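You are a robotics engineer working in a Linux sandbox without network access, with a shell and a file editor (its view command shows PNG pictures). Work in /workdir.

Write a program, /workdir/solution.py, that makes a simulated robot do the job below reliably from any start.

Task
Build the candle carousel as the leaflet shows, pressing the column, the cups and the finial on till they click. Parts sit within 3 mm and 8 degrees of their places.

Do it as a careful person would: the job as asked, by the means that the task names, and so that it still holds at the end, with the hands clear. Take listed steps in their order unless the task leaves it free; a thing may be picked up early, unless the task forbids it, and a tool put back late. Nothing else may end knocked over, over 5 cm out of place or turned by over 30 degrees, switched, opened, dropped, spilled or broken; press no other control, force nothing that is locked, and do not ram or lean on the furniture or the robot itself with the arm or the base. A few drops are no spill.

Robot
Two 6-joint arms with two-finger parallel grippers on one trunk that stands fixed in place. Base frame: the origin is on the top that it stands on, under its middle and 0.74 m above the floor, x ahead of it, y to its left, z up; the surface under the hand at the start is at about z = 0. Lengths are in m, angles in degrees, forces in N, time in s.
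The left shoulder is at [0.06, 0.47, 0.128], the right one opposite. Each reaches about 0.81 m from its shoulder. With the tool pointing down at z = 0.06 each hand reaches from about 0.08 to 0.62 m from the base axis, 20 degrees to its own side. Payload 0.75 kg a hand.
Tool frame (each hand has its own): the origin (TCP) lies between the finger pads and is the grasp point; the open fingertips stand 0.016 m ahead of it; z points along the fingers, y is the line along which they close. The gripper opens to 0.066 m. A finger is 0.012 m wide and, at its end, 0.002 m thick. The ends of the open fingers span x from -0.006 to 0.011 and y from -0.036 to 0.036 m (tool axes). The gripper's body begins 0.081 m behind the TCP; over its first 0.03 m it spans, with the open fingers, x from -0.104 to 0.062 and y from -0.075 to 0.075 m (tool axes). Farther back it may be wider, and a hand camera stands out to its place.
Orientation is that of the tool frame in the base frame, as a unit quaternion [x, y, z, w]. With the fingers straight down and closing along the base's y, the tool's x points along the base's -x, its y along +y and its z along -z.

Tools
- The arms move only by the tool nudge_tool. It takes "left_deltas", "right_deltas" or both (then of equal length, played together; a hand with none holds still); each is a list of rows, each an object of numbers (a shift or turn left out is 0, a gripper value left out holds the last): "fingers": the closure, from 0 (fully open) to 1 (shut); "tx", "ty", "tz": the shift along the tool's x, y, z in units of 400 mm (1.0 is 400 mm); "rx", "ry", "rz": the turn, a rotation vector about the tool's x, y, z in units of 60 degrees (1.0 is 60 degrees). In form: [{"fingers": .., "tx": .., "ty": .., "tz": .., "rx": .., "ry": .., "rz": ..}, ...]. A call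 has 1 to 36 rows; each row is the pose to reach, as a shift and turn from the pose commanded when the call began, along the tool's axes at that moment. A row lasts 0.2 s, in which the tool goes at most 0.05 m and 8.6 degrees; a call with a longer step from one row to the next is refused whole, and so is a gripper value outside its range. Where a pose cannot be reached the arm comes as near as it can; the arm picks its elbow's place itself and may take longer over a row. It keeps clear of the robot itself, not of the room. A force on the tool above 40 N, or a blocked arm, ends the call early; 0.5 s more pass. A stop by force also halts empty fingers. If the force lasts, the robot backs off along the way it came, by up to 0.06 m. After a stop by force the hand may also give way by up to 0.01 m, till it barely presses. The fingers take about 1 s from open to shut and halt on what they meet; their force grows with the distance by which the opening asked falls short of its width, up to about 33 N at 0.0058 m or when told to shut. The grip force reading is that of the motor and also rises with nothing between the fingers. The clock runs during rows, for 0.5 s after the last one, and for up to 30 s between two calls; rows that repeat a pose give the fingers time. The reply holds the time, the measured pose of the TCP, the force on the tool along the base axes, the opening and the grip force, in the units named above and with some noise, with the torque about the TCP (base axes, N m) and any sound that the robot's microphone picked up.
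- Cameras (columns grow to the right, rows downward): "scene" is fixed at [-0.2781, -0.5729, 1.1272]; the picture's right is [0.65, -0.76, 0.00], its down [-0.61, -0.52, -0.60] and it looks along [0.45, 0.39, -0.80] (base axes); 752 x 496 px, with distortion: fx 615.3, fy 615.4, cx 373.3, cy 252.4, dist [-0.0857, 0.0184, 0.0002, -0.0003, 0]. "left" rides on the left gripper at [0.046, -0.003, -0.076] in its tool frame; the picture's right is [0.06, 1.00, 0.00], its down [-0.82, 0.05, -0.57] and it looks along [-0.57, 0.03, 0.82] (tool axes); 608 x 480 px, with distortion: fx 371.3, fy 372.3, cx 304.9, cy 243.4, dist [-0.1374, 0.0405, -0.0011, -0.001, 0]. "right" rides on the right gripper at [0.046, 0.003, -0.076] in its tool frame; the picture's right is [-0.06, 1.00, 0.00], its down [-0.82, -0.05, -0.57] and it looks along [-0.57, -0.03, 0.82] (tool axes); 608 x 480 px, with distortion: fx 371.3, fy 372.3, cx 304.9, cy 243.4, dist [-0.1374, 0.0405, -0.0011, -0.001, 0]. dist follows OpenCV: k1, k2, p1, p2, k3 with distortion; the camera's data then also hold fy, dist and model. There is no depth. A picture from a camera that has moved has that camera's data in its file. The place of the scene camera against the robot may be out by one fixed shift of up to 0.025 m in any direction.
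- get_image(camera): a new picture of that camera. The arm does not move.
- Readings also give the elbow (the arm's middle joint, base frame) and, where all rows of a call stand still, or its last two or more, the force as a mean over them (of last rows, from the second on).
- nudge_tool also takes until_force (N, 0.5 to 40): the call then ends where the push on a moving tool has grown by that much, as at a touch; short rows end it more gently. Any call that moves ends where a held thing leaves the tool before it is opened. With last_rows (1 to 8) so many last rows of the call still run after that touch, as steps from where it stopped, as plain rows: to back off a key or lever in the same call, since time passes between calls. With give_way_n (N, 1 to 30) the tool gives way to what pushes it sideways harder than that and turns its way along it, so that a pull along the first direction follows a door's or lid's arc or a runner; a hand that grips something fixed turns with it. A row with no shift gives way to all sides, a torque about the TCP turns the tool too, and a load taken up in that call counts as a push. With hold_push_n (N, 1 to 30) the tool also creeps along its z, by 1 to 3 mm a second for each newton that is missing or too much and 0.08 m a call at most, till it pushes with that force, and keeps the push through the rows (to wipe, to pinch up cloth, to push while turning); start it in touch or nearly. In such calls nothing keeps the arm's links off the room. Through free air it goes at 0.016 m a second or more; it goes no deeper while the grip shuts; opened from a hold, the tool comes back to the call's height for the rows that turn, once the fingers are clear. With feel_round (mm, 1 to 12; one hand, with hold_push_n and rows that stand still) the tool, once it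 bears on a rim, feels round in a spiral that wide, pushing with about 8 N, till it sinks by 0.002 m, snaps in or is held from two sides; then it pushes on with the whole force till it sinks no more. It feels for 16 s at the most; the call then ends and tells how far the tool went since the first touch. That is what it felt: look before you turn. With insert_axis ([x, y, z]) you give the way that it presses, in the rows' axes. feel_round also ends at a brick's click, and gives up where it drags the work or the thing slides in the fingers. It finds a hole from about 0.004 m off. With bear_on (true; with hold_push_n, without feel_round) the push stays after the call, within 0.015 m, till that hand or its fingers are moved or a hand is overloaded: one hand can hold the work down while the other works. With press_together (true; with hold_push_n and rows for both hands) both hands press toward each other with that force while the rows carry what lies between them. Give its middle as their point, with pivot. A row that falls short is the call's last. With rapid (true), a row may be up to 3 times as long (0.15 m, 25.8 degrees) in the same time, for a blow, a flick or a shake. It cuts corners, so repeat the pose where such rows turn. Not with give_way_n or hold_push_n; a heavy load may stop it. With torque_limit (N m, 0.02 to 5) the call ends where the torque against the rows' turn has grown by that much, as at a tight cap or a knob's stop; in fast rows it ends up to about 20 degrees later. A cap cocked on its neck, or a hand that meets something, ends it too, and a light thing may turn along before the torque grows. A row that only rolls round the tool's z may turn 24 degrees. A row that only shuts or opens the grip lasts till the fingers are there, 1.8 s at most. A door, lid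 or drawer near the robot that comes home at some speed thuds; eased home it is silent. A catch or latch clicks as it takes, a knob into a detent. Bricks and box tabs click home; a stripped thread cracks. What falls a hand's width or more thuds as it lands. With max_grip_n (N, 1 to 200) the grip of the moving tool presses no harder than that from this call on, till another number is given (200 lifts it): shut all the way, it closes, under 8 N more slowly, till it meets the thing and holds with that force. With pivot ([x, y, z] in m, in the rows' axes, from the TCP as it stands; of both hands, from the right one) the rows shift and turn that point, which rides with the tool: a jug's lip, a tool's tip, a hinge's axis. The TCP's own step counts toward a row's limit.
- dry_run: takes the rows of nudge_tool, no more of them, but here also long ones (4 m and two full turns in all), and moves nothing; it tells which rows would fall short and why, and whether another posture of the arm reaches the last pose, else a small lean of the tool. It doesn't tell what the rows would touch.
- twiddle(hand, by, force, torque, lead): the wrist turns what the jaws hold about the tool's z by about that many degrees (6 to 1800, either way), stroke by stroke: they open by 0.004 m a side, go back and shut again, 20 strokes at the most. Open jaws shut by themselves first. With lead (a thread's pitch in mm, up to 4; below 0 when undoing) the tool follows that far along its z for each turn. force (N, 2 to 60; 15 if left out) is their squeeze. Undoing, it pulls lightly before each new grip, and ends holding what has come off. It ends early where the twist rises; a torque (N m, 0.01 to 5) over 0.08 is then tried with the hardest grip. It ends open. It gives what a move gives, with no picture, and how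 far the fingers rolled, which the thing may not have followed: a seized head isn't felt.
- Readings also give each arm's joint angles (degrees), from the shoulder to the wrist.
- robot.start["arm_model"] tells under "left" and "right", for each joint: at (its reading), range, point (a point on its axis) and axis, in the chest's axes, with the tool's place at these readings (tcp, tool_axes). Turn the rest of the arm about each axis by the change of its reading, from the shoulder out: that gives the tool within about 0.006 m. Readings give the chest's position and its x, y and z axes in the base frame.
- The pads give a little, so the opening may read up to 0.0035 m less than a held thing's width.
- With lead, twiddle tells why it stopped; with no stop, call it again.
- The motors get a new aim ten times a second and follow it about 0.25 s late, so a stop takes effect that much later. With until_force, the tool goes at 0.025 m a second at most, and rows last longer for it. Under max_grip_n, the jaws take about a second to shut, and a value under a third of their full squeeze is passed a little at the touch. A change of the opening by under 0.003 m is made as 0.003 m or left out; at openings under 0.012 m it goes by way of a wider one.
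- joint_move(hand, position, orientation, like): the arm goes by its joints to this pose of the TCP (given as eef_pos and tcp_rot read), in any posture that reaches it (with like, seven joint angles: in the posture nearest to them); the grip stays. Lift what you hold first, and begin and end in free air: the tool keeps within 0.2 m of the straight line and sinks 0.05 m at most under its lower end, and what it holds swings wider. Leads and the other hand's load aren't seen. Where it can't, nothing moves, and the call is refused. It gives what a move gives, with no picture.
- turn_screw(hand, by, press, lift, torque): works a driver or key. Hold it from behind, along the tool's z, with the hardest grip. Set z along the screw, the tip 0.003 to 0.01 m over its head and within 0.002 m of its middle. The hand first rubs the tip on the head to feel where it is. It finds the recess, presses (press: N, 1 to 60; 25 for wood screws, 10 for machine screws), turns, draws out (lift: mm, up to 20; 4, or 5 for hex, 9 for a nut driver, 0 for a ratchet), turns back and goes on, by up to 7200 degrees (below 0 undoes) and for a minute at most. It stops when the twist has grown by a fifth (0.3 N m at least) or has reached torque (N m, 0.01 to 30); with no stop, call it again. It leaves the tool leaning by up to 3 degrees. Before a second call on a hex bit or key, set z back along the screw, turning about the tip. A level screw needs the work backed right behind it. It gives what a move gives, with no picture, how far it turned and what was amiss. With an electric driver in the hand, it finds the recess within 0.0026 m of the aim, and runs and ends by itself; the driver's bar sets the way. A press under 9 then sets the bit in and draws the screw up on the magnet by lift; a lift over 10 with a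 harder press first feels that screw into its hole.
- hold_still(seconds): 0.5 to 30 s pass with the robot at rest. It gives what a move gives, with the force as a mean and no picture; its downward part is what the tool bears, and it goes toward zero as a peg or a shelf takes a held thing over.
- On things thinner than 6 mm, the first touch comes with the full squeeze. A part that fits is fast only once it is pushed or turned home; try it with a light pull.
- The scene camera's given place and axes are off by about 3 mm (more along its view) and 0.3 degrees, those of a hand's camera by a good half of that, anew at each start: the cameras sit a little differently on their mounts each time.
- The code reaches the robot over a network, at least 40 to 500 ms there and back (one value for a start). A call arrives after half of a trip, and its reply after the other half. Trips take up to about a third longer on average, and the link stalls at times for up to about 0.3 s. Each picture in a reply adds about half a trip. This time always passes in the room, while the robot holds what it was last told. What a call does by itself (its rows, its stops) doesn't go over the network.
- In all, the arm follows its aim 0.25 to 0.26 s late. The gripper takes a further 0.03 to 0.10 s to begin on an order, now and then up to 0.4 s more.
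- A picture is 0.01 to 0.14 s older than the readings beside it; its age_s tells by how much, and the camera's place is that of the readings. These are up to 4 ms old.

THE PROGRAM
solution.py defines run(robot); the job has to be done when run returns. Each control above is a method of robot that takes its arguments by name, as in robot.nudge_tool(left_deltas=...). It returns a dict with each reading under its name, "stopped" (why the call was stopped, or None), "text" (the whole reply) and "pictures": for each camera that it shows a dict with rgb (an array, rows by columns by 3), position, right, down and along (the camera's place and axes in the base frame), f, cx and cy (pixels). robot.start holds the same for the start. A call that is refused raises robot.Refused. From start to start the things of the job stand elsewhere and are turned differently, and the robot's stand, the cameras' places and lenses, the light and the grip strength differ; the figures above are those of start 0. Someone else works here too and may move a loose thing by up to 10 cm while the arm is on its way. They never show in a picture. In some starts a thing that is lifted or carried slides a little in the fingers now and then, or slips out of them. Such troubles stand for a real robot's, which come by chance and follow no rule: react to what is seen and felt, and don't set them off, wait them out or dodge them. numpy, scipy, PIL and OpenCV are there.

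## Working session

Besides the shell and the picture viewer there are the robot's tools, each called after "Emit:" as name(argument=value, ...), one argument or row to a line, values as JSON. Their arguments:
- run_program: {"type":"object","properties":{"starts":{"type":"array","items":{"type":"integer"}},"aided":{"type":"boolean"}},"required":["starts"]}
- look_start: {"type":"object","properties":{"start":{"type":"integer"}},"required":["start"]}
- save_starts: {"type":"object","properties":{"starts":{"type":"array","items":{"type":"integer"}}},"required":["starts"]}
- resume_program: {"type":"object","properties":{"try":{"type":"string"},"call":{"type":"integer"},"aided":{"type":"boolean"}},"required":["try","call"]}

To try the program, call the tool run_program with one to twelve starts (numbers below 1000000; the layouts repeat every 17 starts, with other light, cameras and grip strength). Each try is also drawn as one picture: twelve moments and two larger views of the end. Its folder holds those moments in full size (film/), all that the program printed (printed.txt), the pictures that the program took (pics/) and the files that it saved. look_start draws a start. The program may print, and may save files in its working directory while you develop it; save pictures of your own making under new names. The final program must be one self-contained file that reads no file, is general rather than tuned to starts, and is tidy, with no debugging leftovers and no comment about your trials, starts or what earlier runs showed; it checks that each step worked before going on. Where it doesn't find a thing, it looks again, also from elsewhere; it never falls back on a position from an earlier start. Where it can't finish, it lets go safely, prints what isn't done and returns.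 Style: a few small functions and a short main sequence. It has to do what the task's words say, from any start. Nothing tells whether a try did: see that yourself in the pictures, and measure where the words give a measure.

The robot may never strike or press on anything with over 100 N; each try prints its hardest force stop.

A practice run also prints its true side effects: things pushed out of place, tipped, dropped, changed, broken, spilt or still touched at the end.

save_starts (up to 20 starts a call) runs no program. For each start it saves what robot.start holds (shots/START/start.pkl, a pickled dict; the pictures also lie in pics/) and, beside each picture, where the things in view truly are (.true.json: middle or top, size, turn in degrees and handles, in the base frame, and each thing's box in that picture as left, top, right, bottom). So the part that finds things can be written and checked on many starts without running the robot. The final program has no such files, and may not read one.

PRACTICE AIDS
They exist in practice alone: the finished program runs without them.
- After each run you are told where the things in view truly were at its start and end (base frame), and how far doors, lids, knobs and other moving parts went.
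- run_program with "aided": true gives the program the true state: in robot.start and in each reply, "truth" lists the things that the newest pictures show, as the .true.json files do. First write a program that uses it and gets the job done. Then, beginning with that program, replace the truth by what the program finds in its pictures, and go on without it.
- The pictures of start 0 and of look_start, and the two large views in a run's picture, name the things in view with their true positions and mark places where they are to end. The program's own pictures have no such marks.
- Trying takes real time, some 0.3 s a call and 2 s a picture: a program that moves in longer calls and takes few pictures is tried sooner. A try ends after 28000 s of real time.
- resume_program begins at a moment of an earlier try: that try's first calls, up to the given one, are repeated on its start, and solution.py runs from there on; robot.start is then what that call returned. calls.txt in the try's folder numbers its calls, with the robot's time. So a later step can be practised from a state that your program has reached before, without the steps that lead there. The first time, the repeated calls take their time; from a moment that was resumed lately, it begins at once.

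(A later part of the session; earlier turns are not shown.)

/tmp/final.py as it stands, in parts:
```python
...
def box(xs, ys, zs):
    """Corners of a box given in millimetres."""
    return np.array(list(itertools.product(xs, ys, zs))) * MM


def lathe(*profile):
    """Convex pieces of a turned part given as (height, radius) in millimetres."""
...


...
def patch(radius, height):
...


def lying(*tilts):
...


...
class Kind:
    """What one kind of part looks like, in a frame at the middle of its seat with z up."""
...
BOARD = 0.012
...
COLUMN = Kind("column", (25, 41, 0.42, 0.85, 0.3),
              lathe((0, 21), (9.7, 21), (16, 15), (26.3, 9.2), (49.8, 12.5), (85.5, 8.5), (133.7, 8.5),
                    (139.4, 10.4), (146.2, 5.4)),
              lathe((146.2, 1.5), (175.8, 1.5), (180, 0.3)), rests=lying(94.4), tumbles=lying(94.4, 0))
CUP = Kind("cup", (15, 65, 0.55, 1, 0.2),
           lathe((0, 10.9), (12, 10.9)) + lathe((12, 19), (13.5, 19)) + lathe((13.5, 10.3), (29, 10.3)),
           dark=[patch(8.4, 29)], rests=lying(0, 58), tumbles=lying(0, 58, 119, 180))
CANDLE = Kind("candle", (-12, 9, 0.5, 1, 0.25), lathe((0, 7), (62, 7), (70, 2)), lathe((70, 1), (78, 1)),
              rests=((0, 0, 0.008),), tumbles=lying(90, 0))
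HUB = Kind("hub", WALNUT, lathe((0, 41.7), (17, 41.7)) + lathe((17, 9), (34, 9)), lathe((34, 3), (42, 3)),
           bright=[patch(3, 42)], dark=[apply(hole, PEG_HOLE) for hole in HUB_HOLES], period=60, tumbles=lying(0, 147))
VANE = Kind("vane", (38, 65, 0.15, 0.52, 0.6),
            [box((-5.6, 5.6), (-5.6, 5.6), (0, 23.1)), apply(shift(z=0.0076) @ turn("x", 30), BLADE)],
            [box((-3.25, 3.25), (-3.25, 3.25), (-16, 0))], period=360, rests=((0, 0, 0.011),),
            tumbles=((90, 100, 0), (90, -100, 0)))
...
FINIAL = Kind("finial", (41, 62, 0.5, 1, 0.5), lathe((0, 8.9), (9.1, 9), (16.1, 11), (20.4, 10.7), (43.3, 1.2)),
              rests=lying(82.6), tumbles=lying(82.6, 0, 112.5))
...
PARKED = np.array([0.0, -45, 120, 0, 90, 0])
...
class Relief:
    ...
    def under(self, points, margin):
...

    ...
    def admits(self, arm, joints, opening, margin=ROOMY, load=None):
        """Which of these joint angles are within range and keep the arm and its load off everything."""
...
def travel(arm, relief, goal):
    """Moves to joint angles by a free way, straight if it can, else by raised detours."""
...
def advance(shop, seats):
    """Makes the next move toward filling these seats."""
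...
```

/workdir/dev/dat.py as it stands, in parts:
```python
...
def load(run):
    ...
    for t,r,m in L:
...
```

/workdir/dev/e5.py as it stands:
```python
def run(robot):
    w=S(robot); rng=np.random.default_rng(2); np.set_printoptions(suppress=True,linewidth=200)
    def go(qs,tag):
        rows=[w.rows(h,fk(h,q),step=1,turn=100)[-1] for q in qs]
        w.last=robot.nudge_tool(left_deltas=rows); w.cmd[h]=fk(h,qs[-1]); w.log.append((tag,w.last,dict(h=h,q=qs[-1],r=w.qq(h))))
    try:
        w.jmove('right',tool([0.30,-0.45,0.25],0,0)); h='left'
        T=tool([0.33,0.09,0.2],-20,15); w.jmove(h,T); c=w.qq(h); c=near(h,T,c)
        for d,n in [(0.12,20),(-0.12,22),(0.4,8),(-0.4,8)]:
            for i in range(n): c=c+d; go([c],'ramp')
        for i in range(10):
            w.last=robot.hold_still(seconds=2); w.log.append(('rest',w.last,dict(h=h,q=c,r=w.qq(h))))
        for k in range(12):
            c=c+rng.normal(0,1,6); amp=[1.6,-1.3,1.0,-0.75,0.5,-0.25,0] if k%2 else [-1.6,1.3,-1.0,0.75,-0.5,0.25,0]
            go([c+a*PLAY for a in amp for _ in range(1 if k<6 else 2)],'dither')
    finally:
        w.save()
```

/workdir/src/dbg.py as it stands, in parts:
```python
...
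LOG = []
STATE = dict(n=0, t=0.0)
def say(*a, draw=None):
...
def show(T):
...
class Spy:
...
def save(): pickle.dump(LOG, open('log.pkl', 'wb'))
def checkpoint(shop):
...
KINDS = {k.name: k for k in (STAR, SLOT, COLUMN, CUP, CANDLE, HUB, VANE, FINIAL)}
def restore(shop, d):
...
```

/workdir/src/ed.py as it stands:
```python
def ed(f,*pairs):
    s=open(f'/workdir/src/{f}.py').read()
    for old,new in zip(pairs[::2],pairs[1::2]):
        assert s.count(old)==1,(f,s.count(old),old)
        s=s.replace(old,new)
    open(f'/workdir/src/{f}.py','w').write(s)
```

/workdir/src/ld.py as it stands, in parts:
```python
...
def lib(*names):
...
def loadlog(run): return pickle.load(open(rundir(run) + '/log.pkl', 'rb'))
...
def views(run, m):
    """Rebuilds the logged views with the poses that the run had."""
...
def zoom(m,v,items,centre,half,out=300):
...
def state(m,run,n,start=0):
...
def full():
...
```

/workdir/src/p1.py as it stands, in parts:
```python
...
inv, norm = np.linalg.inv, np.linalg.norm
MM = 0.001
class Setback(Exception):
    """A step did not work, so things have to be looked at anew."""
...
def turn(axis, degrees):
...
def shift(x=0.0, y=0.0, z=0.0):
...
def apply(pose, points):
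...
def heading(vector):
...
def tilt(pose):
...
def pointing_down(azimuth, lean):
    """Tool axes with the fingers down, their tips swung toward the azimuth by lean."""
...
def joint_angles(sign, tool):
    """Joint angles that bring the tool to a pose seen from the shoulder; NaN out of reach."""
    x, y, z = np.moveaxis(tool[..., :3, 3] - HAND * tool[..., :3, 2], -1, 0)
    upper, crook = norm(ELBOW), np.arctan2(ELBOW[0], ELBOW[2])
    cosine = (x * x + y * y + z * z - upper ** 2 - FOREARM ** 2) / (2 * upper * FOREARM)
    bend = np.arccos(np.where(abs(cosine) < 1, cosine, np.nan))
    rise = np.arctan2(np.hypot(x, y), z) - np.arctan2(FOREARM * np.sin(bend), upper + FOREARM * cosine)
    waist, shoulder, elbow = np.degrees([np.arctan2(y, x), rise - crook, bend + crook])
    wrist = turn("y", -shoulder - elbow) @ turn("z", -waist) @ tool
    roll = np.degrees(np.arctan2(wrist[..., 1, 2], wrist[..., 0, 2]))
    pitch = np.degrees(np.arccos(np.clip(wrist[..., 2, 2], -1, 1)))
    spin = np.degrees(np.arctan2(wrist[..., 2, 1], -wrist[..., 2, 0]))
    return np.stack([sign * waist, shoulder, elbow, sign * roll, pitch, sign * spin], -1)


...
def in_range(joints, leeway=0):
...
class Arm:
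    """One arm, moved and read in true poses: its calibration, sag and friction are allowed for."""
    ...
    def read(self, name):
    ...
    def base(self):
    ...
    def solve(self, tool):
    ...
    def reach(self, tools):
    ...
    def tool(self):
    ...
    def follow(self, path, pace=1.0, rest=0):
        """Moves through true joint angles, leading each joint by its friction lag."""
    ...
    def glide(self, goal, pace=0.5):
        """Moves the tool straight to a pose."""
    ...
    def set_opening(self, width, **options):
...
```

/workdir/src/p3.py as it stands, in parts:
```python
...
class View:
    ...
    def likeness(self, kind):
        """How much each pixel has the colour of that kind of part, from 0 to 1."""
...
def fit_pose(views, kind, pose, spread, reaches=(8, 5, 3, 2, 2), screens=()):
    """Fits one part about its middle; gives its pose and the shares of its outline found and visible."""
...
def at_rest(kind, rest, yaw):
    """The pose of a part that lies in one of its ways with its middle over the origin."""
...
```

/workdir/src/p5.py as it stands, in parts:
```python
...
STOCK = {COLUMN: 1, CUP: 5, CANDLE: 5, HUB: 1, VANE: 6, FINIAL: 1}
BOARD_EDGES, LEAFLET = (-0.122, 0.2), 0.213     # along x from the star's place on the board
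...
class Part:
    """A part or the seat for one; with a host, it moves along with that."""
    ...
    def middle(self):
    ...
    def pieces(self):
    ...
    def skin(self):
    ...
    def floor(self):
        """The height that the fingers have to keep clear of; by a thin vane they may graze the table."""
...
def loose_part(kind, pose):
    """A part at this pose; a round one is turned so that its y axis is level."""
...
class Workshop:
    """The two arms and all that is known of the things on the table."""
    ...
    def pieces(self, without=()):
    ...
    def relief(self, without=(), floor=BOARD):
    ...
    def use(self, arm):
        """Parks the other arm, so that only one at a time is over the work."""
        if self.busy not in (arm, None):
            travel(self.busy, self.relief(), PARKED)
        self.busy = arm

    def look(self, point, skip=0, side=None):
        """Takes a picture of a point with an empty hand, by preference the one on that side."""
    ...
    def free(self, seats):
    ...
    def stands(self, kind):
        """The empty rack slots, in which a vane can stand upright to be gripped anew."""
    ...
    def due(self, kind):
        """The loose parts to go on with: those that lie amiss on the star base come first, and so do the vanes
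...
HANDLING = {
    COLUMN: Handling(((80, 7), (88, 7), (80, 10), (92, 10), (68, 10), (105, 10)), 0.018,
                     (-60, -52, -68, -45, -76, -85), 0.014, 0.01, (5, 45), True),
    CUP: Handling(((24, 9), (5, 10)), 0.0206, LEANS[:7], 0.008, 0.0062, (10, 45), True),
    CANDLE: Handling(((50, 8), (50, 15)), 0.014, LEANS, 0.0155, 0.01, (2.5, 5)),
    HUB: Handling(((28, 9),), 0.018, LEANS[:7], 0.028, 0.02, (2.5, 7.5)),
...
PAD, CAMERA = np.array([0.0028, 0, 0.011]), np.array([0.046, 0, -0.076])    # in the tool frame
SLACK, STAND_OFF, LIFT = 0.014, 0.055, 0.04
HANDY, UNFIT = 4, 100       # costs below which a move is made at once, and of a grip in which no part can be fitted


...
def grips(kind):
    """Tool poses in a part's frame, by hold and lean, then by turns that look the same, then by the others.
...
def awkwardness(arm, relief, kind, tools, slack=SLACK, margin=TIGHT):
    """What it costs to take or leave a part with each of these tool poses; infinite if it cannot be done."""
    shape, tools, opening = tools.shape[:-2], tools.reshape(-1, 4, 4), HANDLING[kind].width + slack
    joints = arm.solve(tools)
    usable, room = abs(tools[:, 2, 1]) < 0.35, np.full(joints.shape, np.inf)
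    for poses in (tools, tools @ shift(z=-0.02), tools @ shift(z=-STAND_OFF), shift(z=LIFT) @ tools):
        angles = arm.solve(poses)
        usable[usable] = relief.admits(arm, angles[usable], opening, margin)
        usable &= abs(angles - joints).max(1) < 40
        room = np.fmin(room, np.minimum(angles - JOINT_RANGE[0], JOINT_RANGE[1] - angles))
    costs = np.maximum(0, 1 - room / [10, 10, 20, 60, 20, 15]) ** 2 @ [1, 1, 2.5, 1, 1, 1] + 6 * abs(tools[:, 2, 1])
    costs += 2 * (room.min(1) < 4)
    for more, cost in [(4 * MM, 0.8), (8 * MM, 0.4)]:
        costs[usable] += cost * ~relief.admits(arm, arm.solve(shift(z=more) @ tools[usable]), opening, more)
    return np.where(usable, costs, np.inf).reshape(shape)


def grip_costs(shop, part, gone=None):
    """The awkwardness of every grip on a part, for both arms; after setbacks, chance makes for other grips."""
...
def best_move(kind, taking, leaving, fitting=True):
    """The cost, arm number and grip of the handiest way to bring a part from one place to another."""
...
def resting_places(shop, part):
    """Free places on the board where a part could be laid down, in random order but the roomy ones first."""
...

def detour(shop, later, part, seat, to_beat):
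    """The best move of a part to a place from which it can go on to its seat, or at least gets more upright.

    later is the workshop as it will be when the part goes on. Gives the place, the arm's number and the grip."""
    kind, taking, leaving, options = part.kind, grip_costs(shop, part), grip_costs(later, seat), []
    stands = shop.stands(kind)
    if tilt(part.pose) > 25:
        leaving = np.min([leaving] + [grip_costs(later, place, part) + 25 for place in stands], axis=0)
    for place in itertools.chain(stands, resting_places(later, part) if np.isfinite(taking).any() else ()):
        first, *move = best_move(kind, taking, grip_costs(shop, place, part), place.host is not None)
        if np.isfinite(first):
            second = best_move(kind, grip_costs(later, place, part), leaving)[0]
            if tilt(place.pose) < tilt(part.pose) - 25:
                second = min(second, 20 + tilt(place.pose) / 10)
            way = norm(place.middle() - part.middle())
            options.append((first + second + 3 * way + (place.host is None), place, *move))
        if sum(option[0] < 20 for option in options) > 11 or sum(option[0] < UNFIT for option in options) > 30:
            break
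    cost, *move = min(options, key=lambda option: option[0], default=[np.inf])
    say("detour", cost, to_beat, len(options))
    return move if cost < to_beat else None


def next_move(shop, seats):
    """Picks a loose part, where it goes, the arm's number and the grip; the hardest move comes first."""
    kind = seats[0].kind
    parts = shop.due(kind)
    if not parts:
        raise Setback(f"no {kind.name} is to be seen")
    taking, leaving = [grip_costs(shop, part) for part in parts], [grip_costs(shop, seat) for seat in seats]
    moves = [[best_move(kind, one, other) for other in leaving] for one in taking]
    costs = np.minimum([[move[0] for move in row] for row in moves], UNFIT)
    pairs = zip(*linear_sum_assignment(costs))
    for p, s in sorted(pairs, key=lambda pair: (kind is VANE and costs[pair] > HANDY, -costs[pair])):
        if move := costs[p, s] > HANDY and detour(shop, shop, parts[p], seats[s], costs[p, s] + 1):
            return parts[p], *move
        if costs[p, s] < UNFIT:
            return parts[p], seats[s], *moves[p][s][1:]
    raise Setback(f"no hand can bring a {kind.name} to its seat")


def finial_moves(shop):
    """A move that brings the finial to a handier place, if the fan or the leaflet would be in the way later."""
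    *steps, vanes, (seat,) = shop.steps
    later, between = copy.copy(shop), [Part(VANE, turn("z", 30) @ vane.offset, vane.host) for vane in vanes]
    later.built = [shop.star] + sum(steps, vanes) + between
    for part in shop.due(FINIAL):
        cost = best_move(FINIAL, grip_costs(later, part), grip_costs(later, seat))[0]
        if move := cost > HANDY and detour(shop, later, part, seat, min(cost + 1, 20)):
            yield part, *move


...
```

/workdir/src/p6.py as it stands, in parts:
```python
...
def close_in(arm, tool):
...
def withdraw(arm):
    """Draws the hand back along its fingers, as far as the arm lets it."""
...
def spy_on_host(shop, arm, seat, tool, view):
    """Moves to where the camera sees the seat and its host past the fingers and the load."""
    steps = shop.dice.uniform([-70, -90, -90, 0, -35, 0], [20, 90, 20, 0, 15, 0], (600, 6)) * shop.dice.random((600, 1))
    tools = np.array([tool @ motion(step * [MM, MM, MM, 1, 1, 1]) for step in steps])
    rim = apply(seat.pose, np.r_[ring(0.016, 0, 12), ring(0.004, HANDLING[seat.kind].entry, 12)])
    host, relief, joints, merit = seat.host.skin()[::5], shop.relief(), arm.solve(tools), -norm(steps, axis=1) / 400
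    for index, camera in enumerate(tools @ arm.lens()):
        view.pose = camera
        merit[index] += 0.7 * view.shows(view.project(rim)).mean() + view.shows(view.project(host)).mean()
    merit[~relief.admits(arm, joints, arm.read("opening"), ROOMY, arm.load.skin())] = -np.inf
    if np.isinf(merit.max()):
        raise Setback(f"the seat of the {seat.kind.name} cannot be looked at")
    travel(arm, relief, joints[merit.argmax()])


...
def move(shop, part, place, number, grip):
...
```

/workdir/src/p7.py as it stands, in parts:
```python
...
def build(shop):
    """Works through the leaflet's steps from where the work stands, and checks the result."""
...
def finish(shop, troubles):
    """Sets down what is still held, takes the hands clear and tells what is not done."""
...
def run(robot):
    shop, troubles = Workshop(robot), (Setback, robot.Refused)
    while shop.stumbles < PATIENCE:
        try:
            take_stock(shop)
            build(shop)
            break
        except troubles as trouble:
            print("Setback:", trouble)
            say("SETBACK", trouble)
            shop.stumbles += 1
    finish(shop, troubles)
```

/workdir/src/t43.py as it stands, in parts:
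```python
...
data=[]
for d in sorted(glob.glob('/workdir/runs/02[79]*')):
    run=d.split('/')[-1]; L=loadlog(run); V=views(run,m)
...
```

```bash
cd /workdir/src; python - <<'E'
from ed import ed
ed('p2','''           lathe((0, 10.9), (12, 10.9)) + lathe((12, 19), (13.5, 19)) + lathe((13.5, 10.3), (29, 10.3)),
           dark=[patch(8.4, 29)], rests=lying(0, 58), tumbles=lying(0, 58, 119, 180))''',
'''           lathe((0, 12.1), (12, 12.1)) + lathe((12, 19), (13.4, 19)) + lathe((13.4, 9.9), (29, 9.9)),
           dark=[patch(8.4, 29)], rests=lying(0, 60), tumbles=lying(0, 60, 120, 180))''')
ed('p5','((24, 9), (5, 10)), 0.0206,','((24, 9), (5, 10)), 0.0214,')
E
cat > t44.py <<'E'
"""refines dimensions on logged close views"""
from ld import *
import re
m=lib('p1','p2','p3'); rng=np.random.default_rng(0); name=sys.argv[1]; base={'hub':m.HUB,'candle':m.CANDLE,'column':m.COLUMN}[name]
data=[]
for d in sorted(glob.glob('/workdir/runs/02[79]*')):
    run=d.split('/')[-1]; L=loadlog(run); V=views(run,m)
    D=[(e[0],e[2]) for e in L if e[1]=='draw' and e[2]['kind']==name and e[2]['text'].startswith(('refit','hold'))]
    for n,x in D:
        if rng.random()<(0.07 if name=='candle' else 0.3): data.append((run,V.n(n),x['pose']))
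print(len(data))
def kind(p):
    if name=='hub':
        r,h,nr,nt,pr,pt,hr,hz,hw=p
        return m.Kind('hub',base.colour,m.lathe((0,r),(h,r))+m.lathe((h,nr),(nt,nr)),m.lathe((nt,pr),(pt,pr)),bright=[m.patch(pr,pt)],
          dark=[m.apply(m.turn('z',30+60*k)@m.shift(hr/1000,0,hz/1000),m.box((-hw,hw),(-hw,hw),(0,-.1))) for k in range(6)],period=60)
    if name=='candle':
        r,h,h2,r2,w,t=p
        return m.Kind('candle',base.colour,m.lathe((0,r),(h,r),(h2,r2)),m.lathe((h2,w),(t,w)))
def score(p,show=False):
    k=kind(p); S=[];Z=[]
    for run,v,pose in data:
        v.likenesses[k]=v.likeness(base)
        P,sh,_=m.fit_pose([v],k,pose,m.FAMILIAR,(4,3,2,2)); S.append(sh); Z.append((P-pose)[2,3]*1000); del v.likenesses[k]
    if show: print(np.round(S,2),np.round(Z,1))
    return np.mean(S)
p=np.array({'hub':[41.7,17,9,34,3,42,31,16.5,3.6],'candle':[7,62,70,2,1,78]}[name],float); best=score(p,True); print(best)
for step in (0.4,0.2):
    for i in range(len(p)):
        for sg in (1,-1):
            moved=False
            while True:
                q=p.copy(); q[i]+=sg*step; s=score(q)
                if s>best+0.002: p,best,moved=q,s,True
                else: break
            if moved: break
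    print(p,best,flush=True)
score(p,True)
E
export OMP_NUM_THREADS=1; timeout 280 python t44.py hub; timeout 280 python t44.py candle
```

```text
31
[0.91 0.83 0.8  0.93 0.87 0.73 0.91 0.69 0.63 0.78 0.6  0.92 0.66 0.96 0.74 0.79 0.76 0.59 0.64 0.91 0.56 0.9  0.87 0.59 0.82 0.73 0.73 0.93 0.69 0.92 0.54] [ 0.   0.  -0.   0.  -0.   0.   0.   0.   0.   0.  -0.1  0.  -0.   0.   0.   0.  -0.  -0.   0.1 -0.  -0.2 -0.   0.  -0.   0.   0.   0.   0.  -0.  -0.   0. ]
0.7710250746169605
[41.7 16.6  9.8 34.   3.  42.  31.  16.5  3.6] 0.7944871344909232
[41.7 16.4  9.8 34.   3.  41.8 31.  16.5  3.6] 0.8029661938792885
[0.91 0.84 0.75 0.93 0.88 0.73 0.93 0.71 0.7  0.79 0.63 0.91 0.8  0.95 0.79 0.79 0.8  0.68 0.65 0.9  0.67 0.92 0.88 0.64 0.83 0.87 0.78 0.93 0.78 0.92 0.6 ] [ 0.3  0.3  0.4  0.3  0.5  0.4  0.2  0.2  0.5  0.2  0.1  0.2  0.3  0.1  0.3  0.1  0.   0.4  0.1  0.1 -0.2  0.2  0.2  0.2  0.4  0.4  0.2  0.1  0.4  0.1  0.2]
31
[0.95 0.92 0.76 0.93 0.98 0.58 0.94 0.93 0.94 0.99 0.61 0.92 0.91 0.81 0.95 0.89 0.95 0.77 0.85 0.8  0.9  0.74 0.7  0.76 0.83 0.79 0.74 0.92 0.88 0.91 0.93] [ 0.1 -0.1  0.1 -0.1  0.   0.   0.3  0.7  0.3 -0.5 -0.4 -0.2  0.1  0.1  0.6 -0.   0.5 -0.3 -0.2 -0.1  0.6  0.  -0.3  0.4 -0.9 -0.2  0.3 -0.1  0.2 -0.4  0. ]
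0.8544248624218104
[ 7.4 61.6 70.   2.   1.  78. ] 0.8791559175635062
[ 7.4 61.6 70.   2.   1.  78. ] 0.8791559175635062
[0.97 0.95 0.78 0.95 1.   0.59 0.97 0.97 0.92 1.   0.56 0.99 0.97 0.9  0.95 0.92 0.97 0.78 0.91 0.79 0.89 0.83 0.7  0.76 0.81 0.85 0.76 0.97 0.96 0.93 0.97] [-1.4 -1.7 -2.2 -1.8 -2.2 -2.1 -1.1 -1.8 -2.2 -2.5 -1.6 -2.4 -1.9 -2.5 -1.6 -0.3 -1.8 -3.2 -2.5 -2.7 -1.5 -2.  -2.1 -2.2 -3.9 -2.3 -2.  -1.6 -2.2 -2.5 -2.4]
```

```bash
cd /workdir/src; grep -h -E '(refit|hold) hub' ../runs/029_start402/say.txt ../runs/029_start395/say.txt | cut -c1-50; OMP_NUM_THREADS=1 python - <<'E'
from ld import *
m=lib('p1','p2','p3'); ims=[]
for run,k in [('029_start402',1),('029_start402',2),('029_start395',1),('029_start397',3)]:
    L=loadlog(run); V=views(run,m)
    n,x=[(e[0],e[2]) for e in L if e[1]=='draw' and e[2]['kind']=='hub' and e[2]['text'].startswith(('refit','hold'))][k]
    ims.append(zoom(m,V.n(n),[(m.HUB,x['pose'])],m.apply(x['pose'],[[0,0,.018]])[0],.052,500))
cv2.imwrite('/tmp/a.png',np.vstack([np.hstack(ims[:2]),np.hstack(ims[2:])])[...,::-1])
E
```

```text
[629 1059s] refit hub 0.83 [ 0.3  0.1 -0.4] [ 469.
[632 1062s] refit hub 0.75 [-0.   0.1 -0. ] [ 469.
[638 1071s] hold hub 0.64 40 open 0.0187 [ 1.5  0.
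[640 1076s] hold hub 0.49 40 open 0.0187 [ 0.2  0.
[643 1081s] hold hub 0.57 40 open 0.0187 [ 0.1  0.
[666 1052s] refit hub 0.78 [ 0.3  0.3 -1.1] [ 464.
[669 1055s] refit hub 0.76 [ 0.  -0.  -0.1] [ 464.
[676 1063s] hold hub 0.55 40 open 0.0192 [ 1.6 -0.
[678 1068s] hold hub 0.64 40 open 0.0192 [ 0.2 -0.
[681 1072s] hold hub 0.49 40 open 0.0192 [-0.1 -0.
```

View /tmp/a.png

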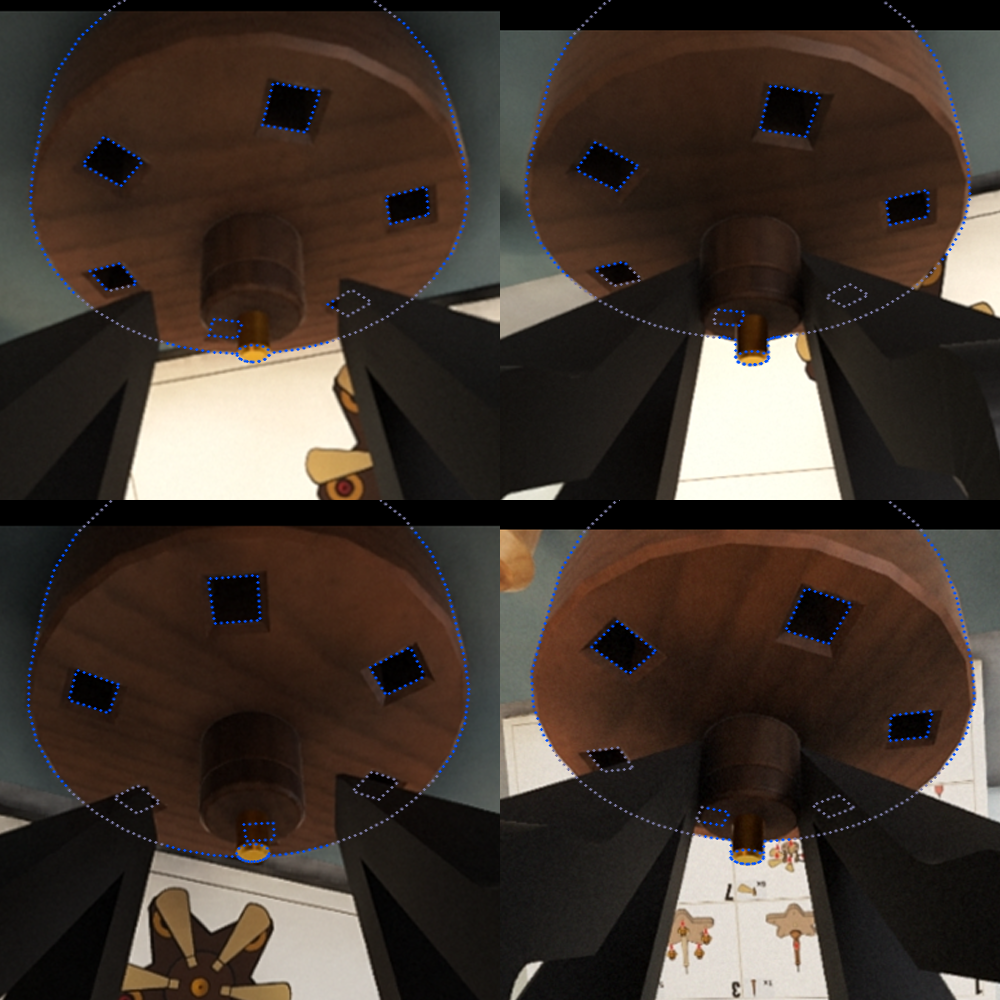

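```bash
cd /workdir/src; python - <<'E'
from ed import ed
ed('p1','''seen from the shoulder; NaN out of reach."""''','''seen from the shoulder; out of range if it is too far."""''',
'''np.arccos(np.where(abs(cosine) < 1, cosine, np.nan))''','''np.arccos(np.clip(cosine, -1, 1))''')
ed('p5','''            travel(self.busy, self.relief(), PARKED)
        self.busy = arm
''','''            travel(self.busy, self.relief(), PARKED)
            arm.aim_known = False       # a stop of one arm shifts the aims of both
        self.busy = arm
''',
'''room = np.fmin(room,''','''room = np.minimum(room,''')
s=open('p5.py').read()
a=s.index('def detour('); b=s.index('def next_move(')
s=s[:a]+'''def detour(shop, later, part, seat, to_beat):
    """The first move of the best way to a part's seat that leads over places where it is gripped anew.

    later is the workshop as it will be when the part goes on. Gives the place, the arm's number and the grip."""
    kind, taking, leaving = part.kind, grip_costs(shop, part), grip_costs(later, seat)
    places = itertools.chain(shop.stands(kind), resting_places(later, part)) if np.isfinite(taking).any() else ()
    moves, stops, firsts, rests = [], [], [], []
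    for place in itertools.islice(places, 120):
        costs, fitting = grip_costs(later, place, part), place.host is not None
        first, *move = best_move(kind, taking, costs if later is shop else grip_costs(shop, place, part), fitting)
        moves.append((place, *move))
        stops.append((costs, fitting))
        firsts.append(first + 3 * norm(place.middle() - part.middle()) + (not fitting))
        rests.append(best_move(kind, costs, leaving)[0])
        if np.sum(np.add(firsts, rests) < REGRIP) > 11:
            break
    if min(np.add(firsts, rests), default=0) > REGRIP and to_beat > REGRIP:
        hops = np.array([[best_move(kind, one, *other)[0] + REGRIP for other in stops] for one, _ in stops])
        for _ in range(3):
            rests = np.minimum(rests, (hops + rests).min(1))
    totals = np.add(firsts, rests)
    say("detour", min(totals, default=np.inf), to_beat, len(totals))
    return moves[totals.argmin()] if min(totals, default=np.inf) < to_beat else None


'''+s[b:]
open('p5.py','w').write(s)
ed('p5','''HANDY, UNFIT = 4, 100       # costs below which a move is made at once, and of a grip in which no part can be fitted
''','''HANDY = 4       # the cost below which a move is made at once,
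REGRIP = 20     # that of one more stop on the way,
UNFIT = 100     # and that of a grip in which a part cannot be fitted
''','min(cost + 1, 20)','min(cost + 1, REGRIP)')
ed('p6','''    merit[~relief.admits(''','''    merit[~in_range(joints, -6)] -= 0.5
    merit[~relief.admits(''')
ed('p7','''    shop, troubles = Workshop(robot), (Setback, robot.Refused)
''','''    shop, troubles = Workshop(robot), (Setback, robot.Refused, ValueError, cv2.error)
''')
E
cat t41.py; cat > t45.py <<'E'
"""t45 run n kind seed count: recovery of a part dropped anywhere, by the planner alone"""
from ld import *
import time
m=full(); run,n,kind,seed,count=sys.argv[1],int(sys.argv[2]),m.KINDS[sys.argv[3]],int(sys.argv[4]),int(sys.argv[5]); rng=np.random.default_rng(seed)
good=0
for k in range(count):
    shop=state(m,run,n); shop.stumbles=0
    seats=shop.free([s for s in sum(shop.steps,[]) if s.kind is kind])
    own=[p for p in shop.loose if p.kind is kind]; shop.loose=[p for p in shop.loose if p.kind is not kind]
    for s in seats[1:]: shop.built.append(s)
    rel=shop.relief(floor=0)
    while True:
        x,y=shop.kit+rng.uniform([-.16,-.35],[.19,.35]); rest=kind.tumbles[rng.integers(len(kind.tumbles))]
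        part=m.loose_part(kind,m.shift(x,y,.012 if x-shop.kit[0]>-.122 else 0)@m.at_rest(kind,rest,rng.uniform(0,360)))
        if rel.under(part.skin(),.002).max()<.005: break
    if count==1: part=own[0]
    shop.loose.append(part); line=f'{(part.middle()[:2]*1000).round()} t{m.tilt(part.pose):.0f}@{m.heading(part.pose[:,2]):.0f}:'; t=time.time(); ok=False
    for step in range(6):
        try: p,place,a,g=m.next_move(shop,seats[:1])
        except m.Setback:
            line+=' !'; shop.stumbles+=1
            if shop.stumbles>1: break
            continue
        line+=f" {'LR'[a]}{np.degrees(np.arctan2(-g[2,0],-g[2,2])):.0f}"
        if place is seats[0]: ok=True; break
        shop.loose.remove(p); shop.loose.append(m.Part(kind,place.pose)); line+=f'->t{m.tilt(place.pose):.0f}'
    good+=ok; print(line,'OK' if ok else 'FAIL',f'{time.time()-t:.0f}s',flush=True)
print(good,'of',count)
E
export OMP_NUM_THREADS=1; grep checkpoint ../runs/029_start406/say.txt | head -12 | tr '\n' ' '; timeout 500 python t45.py 029_start406 405 cup 0 1;  timeout 400 python t45.py 029_start406 405 cup 0 16
```

```text
"""can a flat-lying last vane be brought to its seat?"""
from ld import *
import time
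m=full(); m.checkpoint=lambda s:None; m.inspect=lambda s:None
lean=lambda g:round(np.degrees(np.arctan2(-g[2,0],-g[2,2])))
class Done(Exception): pass
def move(shop,part,place,a,g):
    global line
    if part.kind is m.FINIAL: raise Done
    c=m.best_move(part.kind,m.grip_costs(shop,part),m.grip_costs(shop,place,part),bool(place.host))[0]
    shop.loose.remove(part); line+=f" {'LR'[a]}{lean(g)}({c:.1f})"
    if place in sum(shop.steps,[]): shop.built.append(place)
    else: shop.loose.append(m.Part(part.kind,place.pose)); line+=f"{'S' if place.host else '*'}{(place.pose[:2,3]*1000).round()}y{m.heading(place.pose[:,0]):.0f}"
def turn_fan(shop,hub,angle):
    global line
    hub.offset=hub.offset@m.turn('z',np.clip(angle,-60,60)); line+=f' TURN{angle}'
m.move=move; m.turn_fan=turn_fan
run,n=sys.argv[1],int(sys.argv[2]); rng=np.random.default_rng(int(sys.argv[3]))
for k in range(int(sys.argv[4])):
    shop=state(m,run,n); shop.stumbles=0; shop.loose=[p for p in shop.loose if p.kind is not m.VANE]; rel=shop.relief(floor=0)
    while True:
        x,y,yaw=rng.uniform([-.2,-.35,0],[.19,.35,360]); z=m.BOARD if x>-.122 else 0
        p=m.Part(m.VANE,m.shift(*shop.kit+[x,y],z)@m.at_rest(m.VANE,m.VANE.tumbles[rng.integers(2)],yaw))
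        if rel.under(p.skin(),.002).max()<.005: break
    shop.loose.append(p); line=m.show(p.pose); t=time.time()
    try: m.build(shop)
    except m.Setback as e: line+=' !'+str(e)
    except Done: pass
    print(line,f'{time.time()-t:.0f}s',flush=True)
[114 247s] checkpoint [160 317s] checkpoint [236 432s] checkpoint [286 495s] checkpoint [325 544s] checkpoint [342 569s] checkpoint [362 606s] checkpoint [405 676s] checkpoint [405 676s] checkpoint [415 718s] checkpoint [415 718s] checkpoint [426 764s] checkpoint [ 301. -144.] t119@-6: R-180->t120 R75->t60 R15 OK 11s
1 of 1
[ 385. -111.] t60@6: R45 OK 1s
[163. 301.] t180@12: ! L-180->t120 R-180->t120 R-75->t60 R30 OK 25s
[206. 170.] t120@-138: ! ! FAIL 0s
[402. 156.] t180@140: ! L-180->t120 R-180->t120 R-75->t60 R30 OK 23s
[209. 205.] t120@-171: L-75->t60 L45 OK 6s
[183. -64.] t0@0: R0 OK 0s
[ 304. -161.] t0@0: R0 OK 0s
[365. -91.] t180@72: R-180->t120 R75->t60 R15 OK 9s
[202. 211.] t120@-26: ! ! FAIL 1s
[ 501. -289.] t0@0: R0 OK 0s
[418. 130.] t180@10: ! L-180->t120 R-180->t120 R-75->t60 R30 OK 24s
[186. -59.] t0@0: R0 OK 0s
[ 359. -118.] t60@87: R-45 OK 0s
[358. -98.] t60@-65: R30 OK 0s
[450.  -9.] t180@4: ! ! FAIL 0s
[ 290. -245.] t180@-125: R-180->t120 R75->t60 R15 OK 9s
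13 of 16
```

```bash
cd /workdir/src; cat > t46.py <<'E'
"""why can a dropped part not be taken? counts over random drops"""
from ld import *
m=full(); run,n,kind,seed,count=sys.argv[1],int(sys.argv[2]),m.KINDS[sys.argv[3]],int(sys.argv[4]),int(sys.argv[5]); rng=np.random.default_rng(seed)
shop=state(m,run,n); shop.stumbles=0; shop.loose=[p for p in shop.loose if p.kind is not kind or kind in (m.CANDLE,m.VANE)]
rel=shop.relief(floor=0); res=[]
im=np.clip(rel.heights*1500,0,200).astype(np.uint8); im=cv2.cvtColor(im,cv2.COLOR_GRAY2BGR)
for k in range(count):
    while True:
        x,y=shop.kit+rng.uniform([-.25,-.4],[.2,.4]); rest=kind.tumbles[rng.integers(len(kind.tumbles))]
        part=m.loose_part(kind,m.shift(x,y,.012 if x-shop.kit[0]>-.122 else 0)@m.at_rest(kind,rest,rng.uniform(0,360)))
        if rel.under(part.skin(),.001).max()<.005: break
    relief,tools=shop.relief([part],part.floor()),part.pose@m.grips(kind)[0]; fin=np.isfinite(m.grips(kind)[1])[:,None]
    def ok(*a): return any(np.isfinite(np.where(fin,m.awkwardness(arm,relief,kind,tools,*a),np.inf)).any() for arm in shop.arms)
    r=0 if ok() else 1 if ok(m.SLACK/2,0) else 2
    res.append(r); p=((part.middle()[:2]-rel.CORNER)*1000).astype(int); col=[(0,200,0),(0,220,255),(0,0,255)][r]
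    cv2.circle(im,tuple(p.tolist()),5,col,-1); d=part.pose[:2,0 if kind is m.VANE else 2]*22; cv2.line(im,tuple(p.tolist()),tuple((p+d).astype(int).tolist()),col,2)
print(kind.name,np.bincount(res))
cv2.imwrite(f'/tmp/d_{kind.name}.png',cv2.resize(np.rot90(im[200:1250,:600][::-1].copy(),1).copy(),(630,360),interpolation=cv2.INTER_AREA))
E
export OMP_NUM_THREADS=1; python - <<'E'
from ld import *
L=loadlog('029_start403'); print([(e[0],len(e[2]['built'])) for e in L if e[1]=='checkpoint'])
E
```

```text
[(103, 0), (146, 1), (243, 2), (286, 3), (331, 4), (371, 5), (408, 6), (458, 7), (500, 8), (544, 9), (581, 10), (622, 11), (666, 12), (706, 13), (817, 14), (859, 15), (900, 16), (947, 17), (988, 18), (1029, 18), (1052, 19)]
```

```bash
cd /workdir/src; export OMP_NUM_THREADS=1; python t46.py 029_start403 286 cup 0 200; python t46.py 029_start403 544 candle 0 200; python t46.py 029_start403 859 vane 0 200; python t46.py 029_start403 988 finial 0 200; python -c "
import cv2,numpy as np
I=[cv2.imread(f'/tmp/d_{k}.png') for k in ('cup','candle','vane','finial')]
cv2.imwrite('/tmp/a.png',np.vstack([np.hstack(I[:2]),np.hstack(I[2:])]))"
```

```text
cup [168   1  31]
candle [192   6   2]
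vane [134   8  58]
finial [173  13  14]
```

View /tmp/a.png

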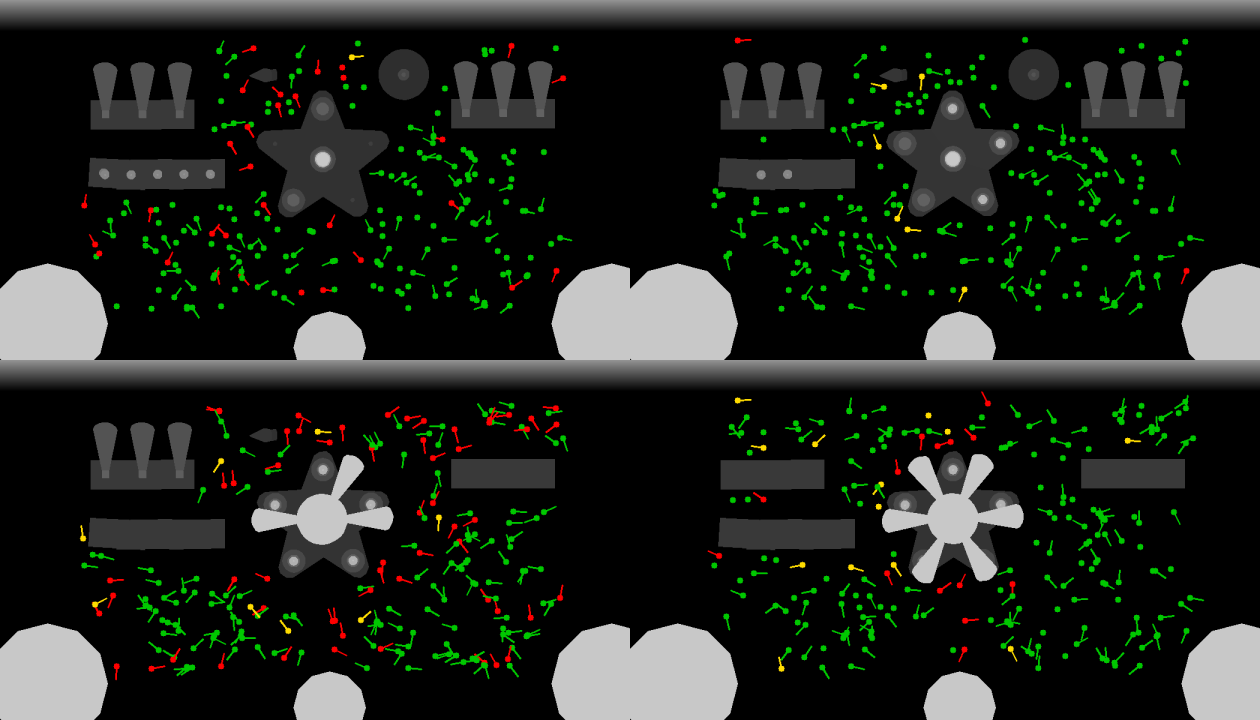

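```bash
cd /workdir/src; python - <<'E'
from ed import ed
ed('p5','''    raise Setback(f"no hand can bring a {kind.name} to its seat")
''','''    if not shop.stumbles or np.isinf(leaving).all():
        raise Setback(f"no hand can bring a {kind.name} to its seat")


def best_shove(shop, part):
    """The arm and its tool poses before and after a push that brings a part to where it is easier to take."""
    points, middle, slack, options = part.skin(), part.middle(), -HANDLING[part.kind].width, []
    low, before, after = points[:, 2].min(), shop.relief(floor=part.floor()), shop.relief([part], part.floor())
    postures = pointing_down(*np.mgrid[0:360:30, -60:61:15].reshape(2, -1)) @ shift(-PAD[0], 0, -0.016)
    for way in turn("z", shop.dice.uniform(0, 360, 24))[:, :3, :3]:
        along, across, _ = ((points - middle) @ way).T
        start, goal = middle + way[:, 0] * (along[abs(across) < 0.012].min() - SLACK), shift(*way[:, 0] * SHOVE)
        moved = apply(goal, points)
        meets_board = low < BOARD / 2 and moved[:, 0].max() > shop.kit[0] + BOARD_EDGES[0] and way[0, 0] > -0.2
        if meets_board or after.under(np.r_[moved, (points + moved) / 2], 0).max() > low + 5 * MM:
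            continue
        tools = shift(*start[:2], low + 8 * MM) @ postures
        ends = goal @ shift(*way[:, 0] * SLACK) @ tools
        gain = min(grip_costs(shop, Part(part.kind, goal @ part.pose), part).min(), 5) + 3 * shop.dice.random()
        for arm in shop.arms:
            costs = awkwardness(arm, before, part.kind, tools, slack) + awkwardness(arm, after, part.kind, ends, slack)
            options.append((costs.min() + gain, arm, tools[costs.argmin()], ends[costs.argmin()]))
    cost, *shove = min(options, key=lambda option: option[0], default=[np.inf])
    if np.isinf(cost):
        raise Setback(f"no hand can get at a {part.kind.name}")
    return shove
''',
'''the hardest move comes first."""''','''the hardest move comes first.

    Gives None if the parts lie so that no hand can bring one there."""''',
'SLACK, STAND_OFF, LIFT = 0.014, 0.055, 0.04','SLACK, STAND_OFF, LIFT, SHOVE = 0.014, 0.055, 0.04, 0.045')
ed('p6','''def press_finial(''','''def shove(shop, part):
    """Pushes a part along the table with shut fingers."""
    arm, start, end = best_shove(shop, part)
    say("SHOVE", part.kind.name, arm.side, show(part.pose), "tool", show(start), (end - start)[:3, 3] / MM)
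    shop.use(arm)
    arm.set_opening(0)
    travel(arm, shop.relief(), arm.solve(start @ shift(z=-STAND_OFF)))
    arm.glide(start @ shift(z=-0.022))
    close_in(arm, start)
    shop.loose.remove(part)
    arm.glide(end, 0.15)
    withdraw(arm)


def press_finial(''')
ed('p7','''    move(shop, *next_move(shop, seats))
''','''    if planned := next_move(shop, seats):
        return move(shop, *planned)
    shove(shop, max(shop.due(seats[0].kind), key=lambda part: tilt(part.pose)))
    raise Setback(f"a {seats[0].kind.name} lay where no hand could take it")
''','PATIENCE = 8 ','PATIENCE = 10')
E
grep -n PATIENCE p7.py; sed -i 's/^PATIENCE = 10 */PATIENCE = 10       /' p7.py
cat > x8.py <<'E'
RESUME = None
_take_stock, _travel, _take = take_stock, travel, take
DROPS, COUNT = {}, {}
def take_stock(shop):
    global RESUME
    if RESUME: restore(shop, pickle.loads(RESUME)); RESUME = None
    elif shop.built: checkpoint(shop); LOG[-1][2]['setback'] = True
    if not STATE.pop('skip', False): _take_stock(shop); checkpoint(shop)
def take(shop, arm, part, grip):
    _take(shop, arm, part, grip)
    if not shop.stumbles:
        COUNT[part.kind] = COUNT.get(part.kind, 0) + 1
        STATE['drop'] = DROPS.pop((part.kind, COUNT[part.kind]), None)
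def travel(arm, relief, goal):
    share = arm.load and STATE.pop('drop', None)
    if not share: return _travel(arm, relief, goal)
    arm.follow = lambda path, **k: Arm.follow(arm, path[:max(1, int(share * len(path)))])
    try: _travel(arm, relief, goal)
    finally: del arm.follow
    say('DROP', arm.load.kind.name, show(arm.tool() @ arm.load.pose))
    arm.set_opening(HANDLING[arm.load.kind].width + 0.012)
    raise Setback(f'dropped {arm.load.kind.name}')
def run(robot):
    rng = np.random.default_rng(int(abs(np.sum(robot.start['left_eef_pos']) * 1e6)))
    early = [(COLUMN, 1), (CUP, 2), (CUP, 5), (CANDLE, 3), (CANDLE, 5), (HUB, 1), (HUB, 1)][rng.integers(7)]
    for key in [early, (VANE, int(rng.integers(1, 4))), (VANE, int(rng.integers(5, 7))), (FINIAL, int(rng.integers(1, 3)))]: DROPS[key] = rng.uniform(0.15, 1)
    try:
        robot = Spy(robot); shop, troubles = Workshop(robot), (Setback, robot.Refused)
        while True:
            try: take_stock(shop); build(shop); break
            except troubles as trouble:
                say('SETBACK', trouble); shop.stumbles += 1
                if 'dropped' in str(trouble): print(trouble)
            if shop.stumbles >= 8:
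                seats = next(s for s in shop.steps if shop.free(s)); seat = shop.free(seats)[0]; kind = seat.kind
                print('GIVEN UP', kind.name); say('GIVEN UP', kind.name)
                if kind not in (CANDLE, VANE) or any(a.load for a in shop.arms): break
                seats.remove(seat); STOCK[kind] -= 1; shop.stumbles = 0
                for p in [p for p in shop.loose if p.kind is kind and tilt(p.pose) > 20][:1]: shop.loose.remove(p); shop.racks += p.pieces()
        finish(shop, troubles)
    except Exception: say(traceback.format_exc()[-900:]); print('CRASH')
    finally: save()
E
python - <<'E'
from ed import ed
ed('t45','''        except m.Setback:
''','''        except TypeError:
            try:
                p=max(shop.due(kind),key=lambda p:m.tilt(p.pose)); arm,a,b=m.best_shove(shop,p); d=(b-a)[:3,3]; line+=f' shove{(d*1000).round()[:2]}t{180-m.tilt(a):.0f}'
                p.pose=m.shift(*p.middle()+d*.75)@m.turn('z',rng.uniform(-30,30))@m.shift(*-p.middle())@p.pose
            except m.Setback: line+=' noshove'
            shop.stumbles+=1
        except m.Setback:
''','''            continue
        line+=f" {'LR'[a]}''','''        else: p=p or 0
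        if line.endswith(('!','shove')) or 'shove' in line.split()[-2]+line.split()[-1]: line+=' .'*2; continue
        line+=f" {'LR'[a]}''','range(6)','range(10)','''if shop.stumbles>1: break''','''if shop.stumbles>6: break''')
E
export OMP_NUM_THREADS=1; timeout 500 python t45.py 029_start403 859 vane 1 16
```

```text
5:PATIENCE = 10       # setbacks in a row after which the work is given up
133:    while shop.stumbles < PATIENCE:
[ 246. -155.] t90@-90: ! . . shove[47. 35.]t0 . . R-68->t90 shove[-58. -11.]t15 . . shove[58. 11.]t30 . . R75->t3 noshove . . noshove . . noshove . . noshove . . FAIL 64s
[231. 340.] t90@-174: L-60->t3 L30 OK 6s
[ 495. -311.] t90@-170: ! . . shove[-2. 59.]t15 . . R-68->t90 L-60->t3 L30 OK 25sTraceback (most recent call last):
  File "/workdir/src/t45.py", line 31, in <module>
    line+=f" {'LR'[a]}{np.degrees(np.arctan2(-g[2,0],-g[2,2])):.0f}"
              ~~~~^^^
TypeError: only integer scalar arrays can be converted to a scalar index
```

```bash
cd /workdir/src; cat > t45.py <<'E'
"""t45 run n kind seed count: recovery of a part dropped anywhere, by the planner alone"""
from ld import *
import time
m=full(); run,n,kind,seed,count=sys.argv[1],int(sys.argv[2]),m.KINDS[sys.argv[3]],int(sys.argv[4]),int(sys.argv[5]); rng=np.random.default_rng(seed)
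def move(shop,part,place,a,g):
    global line
    shop.loose.remove(part); line+=f" {'LR'[a]}{np.degrees(np.arctan2(-g[2,0],-g[2,2])):.0f}"
    if place in sum(shop.steps,[]): shop.built.append(place)
    else: shop.loose.append(m.Part(part.kind,place.pose)); line+=f'>t{m.tilt(place.pose):.0f}'
def turn_fan(shop,hub,angle):
    global line
    hub.offset=hub.offset@m.turn('z',np.clip(angle,-60,60)); line+=f' TURN{angle}'
def shove(shop,p):
    global line
    arm,a,b=m.best_shove(shop,p); d=(b-a)[:3,3]; line+=f' shove{(d*1000).round()[:2]}t{180-m.tilt(a):.0f}'
    p.pose=m.shift(*p.middle()+d*.75)@m.turn('z',rng.uniform(-20,20))@m.shift(*-p.middle())@p.pose
m.move,m.turn_fan,m.shove=move,turn_fan,shove
good=0
for k in range(count):
    shop=state(m,run,n); shop.stumbles=0
    seats=shop.free([s for s in sum(shop.steps,[]) if s.kind is kind]); seats=[seats[i] for i in rng.permutation(len(seats))]
    shop.loose=[p for p in shop.loose if p.kind is not kind]; shop.built+=seats[1:]
    rel=shop.relief(floor=0)
    while True:
        x,y=shop.kit+rng.uniform([-.2,-.35],[.19,.35]); rest=kind.tumbles[rng.integers(len(kind.tumbles))]
        part=m.loose_part(kind,m.shift(x,y,.012 if x-shop.kit[0]>-.122 else 0)@m.at_rest(kind,rest,rng.uniform(0,360)))
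        if rel.under(part.skin(),.002).max()<.005 and (not os.environ.get('HARD') or np.isinf(m.grip_costs(shop,part).min())): break
    shop.loose.append(part); line=f'{(part.middle()[:2]*1000).round()} t{m.tilt(part.pose):.0f}@{m.heading(part.pose[:,2]):.0f}:'; t=time.time()
    for step in range(16):
        try: m.advance(shop,seats[:1])
        except m.Setback as e: line+='!'+('x' if 'get at' in str(e) else ''); shop.stumbles+=1
        if seats[0] in shop.built or shop.stumbles>=10: break
    ok=seats[0] in shop.built; good+=ok; print(line,'OK' if ok else 'FAIL',f'{time.time()-t:.0f}s',flush=True)
print(good,'of',count)
E
sed -i 's/^import time$/import time,os/' t45.py; export OMP_NUM_THREADS=1; HARD=1 timeout 570 python t45.py 029_start403 859 vane 1 12
```

```text
[ 427. -142.] t90@175:! shove[-57. -16.]t30! shove[40. 44.]t30! shove[-32. -49.]t15! shove[-56. -18.]t30! shove[-16. -57.]t30! shove[19. 56.]t30! shove[-59.   2.]t30! shove[57. 15.]t45! R60>t3 TURN135 TURN105 TURN30 R15 OK 63s
[150.  32.] t90@165:! shove[ -6. -59.]t15! R-105>t90 R-60>t3 R30 OK 21s
[450. -99.] t90@71:! shove[59.  7.]t30! shove[19. 56.]t30!!x!x!x!x!x!x!x FAIL 26s
[ 333. -238.] t90@-102:! shove[-33.  49.]t30! R-60>t3 R30 OK 11s
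[156. -69.] t90@-158:! shove[-5. 59.]t15! shove[11. 58.]t0! shove[ 12. -58.]t15! shove[-25.  54.]t45! shove[ 34. -48.]t15! shove[-25.  54.]t30! shove[  9. -58.]t15! shove[ -5. -59.]t0! shove[-5. 59.]t45! FAIL 45s
[135. -82.] t90@21:! shove[-13.  58.]t30! shove[59. -2.]t30! shove[26. 53.]t15! shove[ 2. 59.]t45! shove[-37. -46.]t45!!x!x!x!x FAIL 45s
[ 449. -151.] t90@-63:! shove[-54.  24.]t30! R68>t3 R30 OK 9s
[ 438. -144.] t90@-31:! shove[-59.  -6.]t45! R68>t3 R30 OK 10s
[ 196. -145.] t90@151:! shove[-58. -11.]t30! R-75>t90 R-60>t3 R30 OK 16s
[ 510. -154.] t90@-13:! shove[-26. -53.]t15! R105>t90 R-60>t3 R30 OK 17s
[172. -75.] t90@-39:! shove[-20.  55.]t30!!x shove[14. 57.]t45!!x!x!x!x!x!x FAIL 23s
[247. 208.] t90@7:! shove[-47.  36.]t0! shove[ 39. -44.]t15! shove[13. 58.]t30! shove[-5. 59.]t0! L75>t3 L30 OK 34s
8 of 12
```

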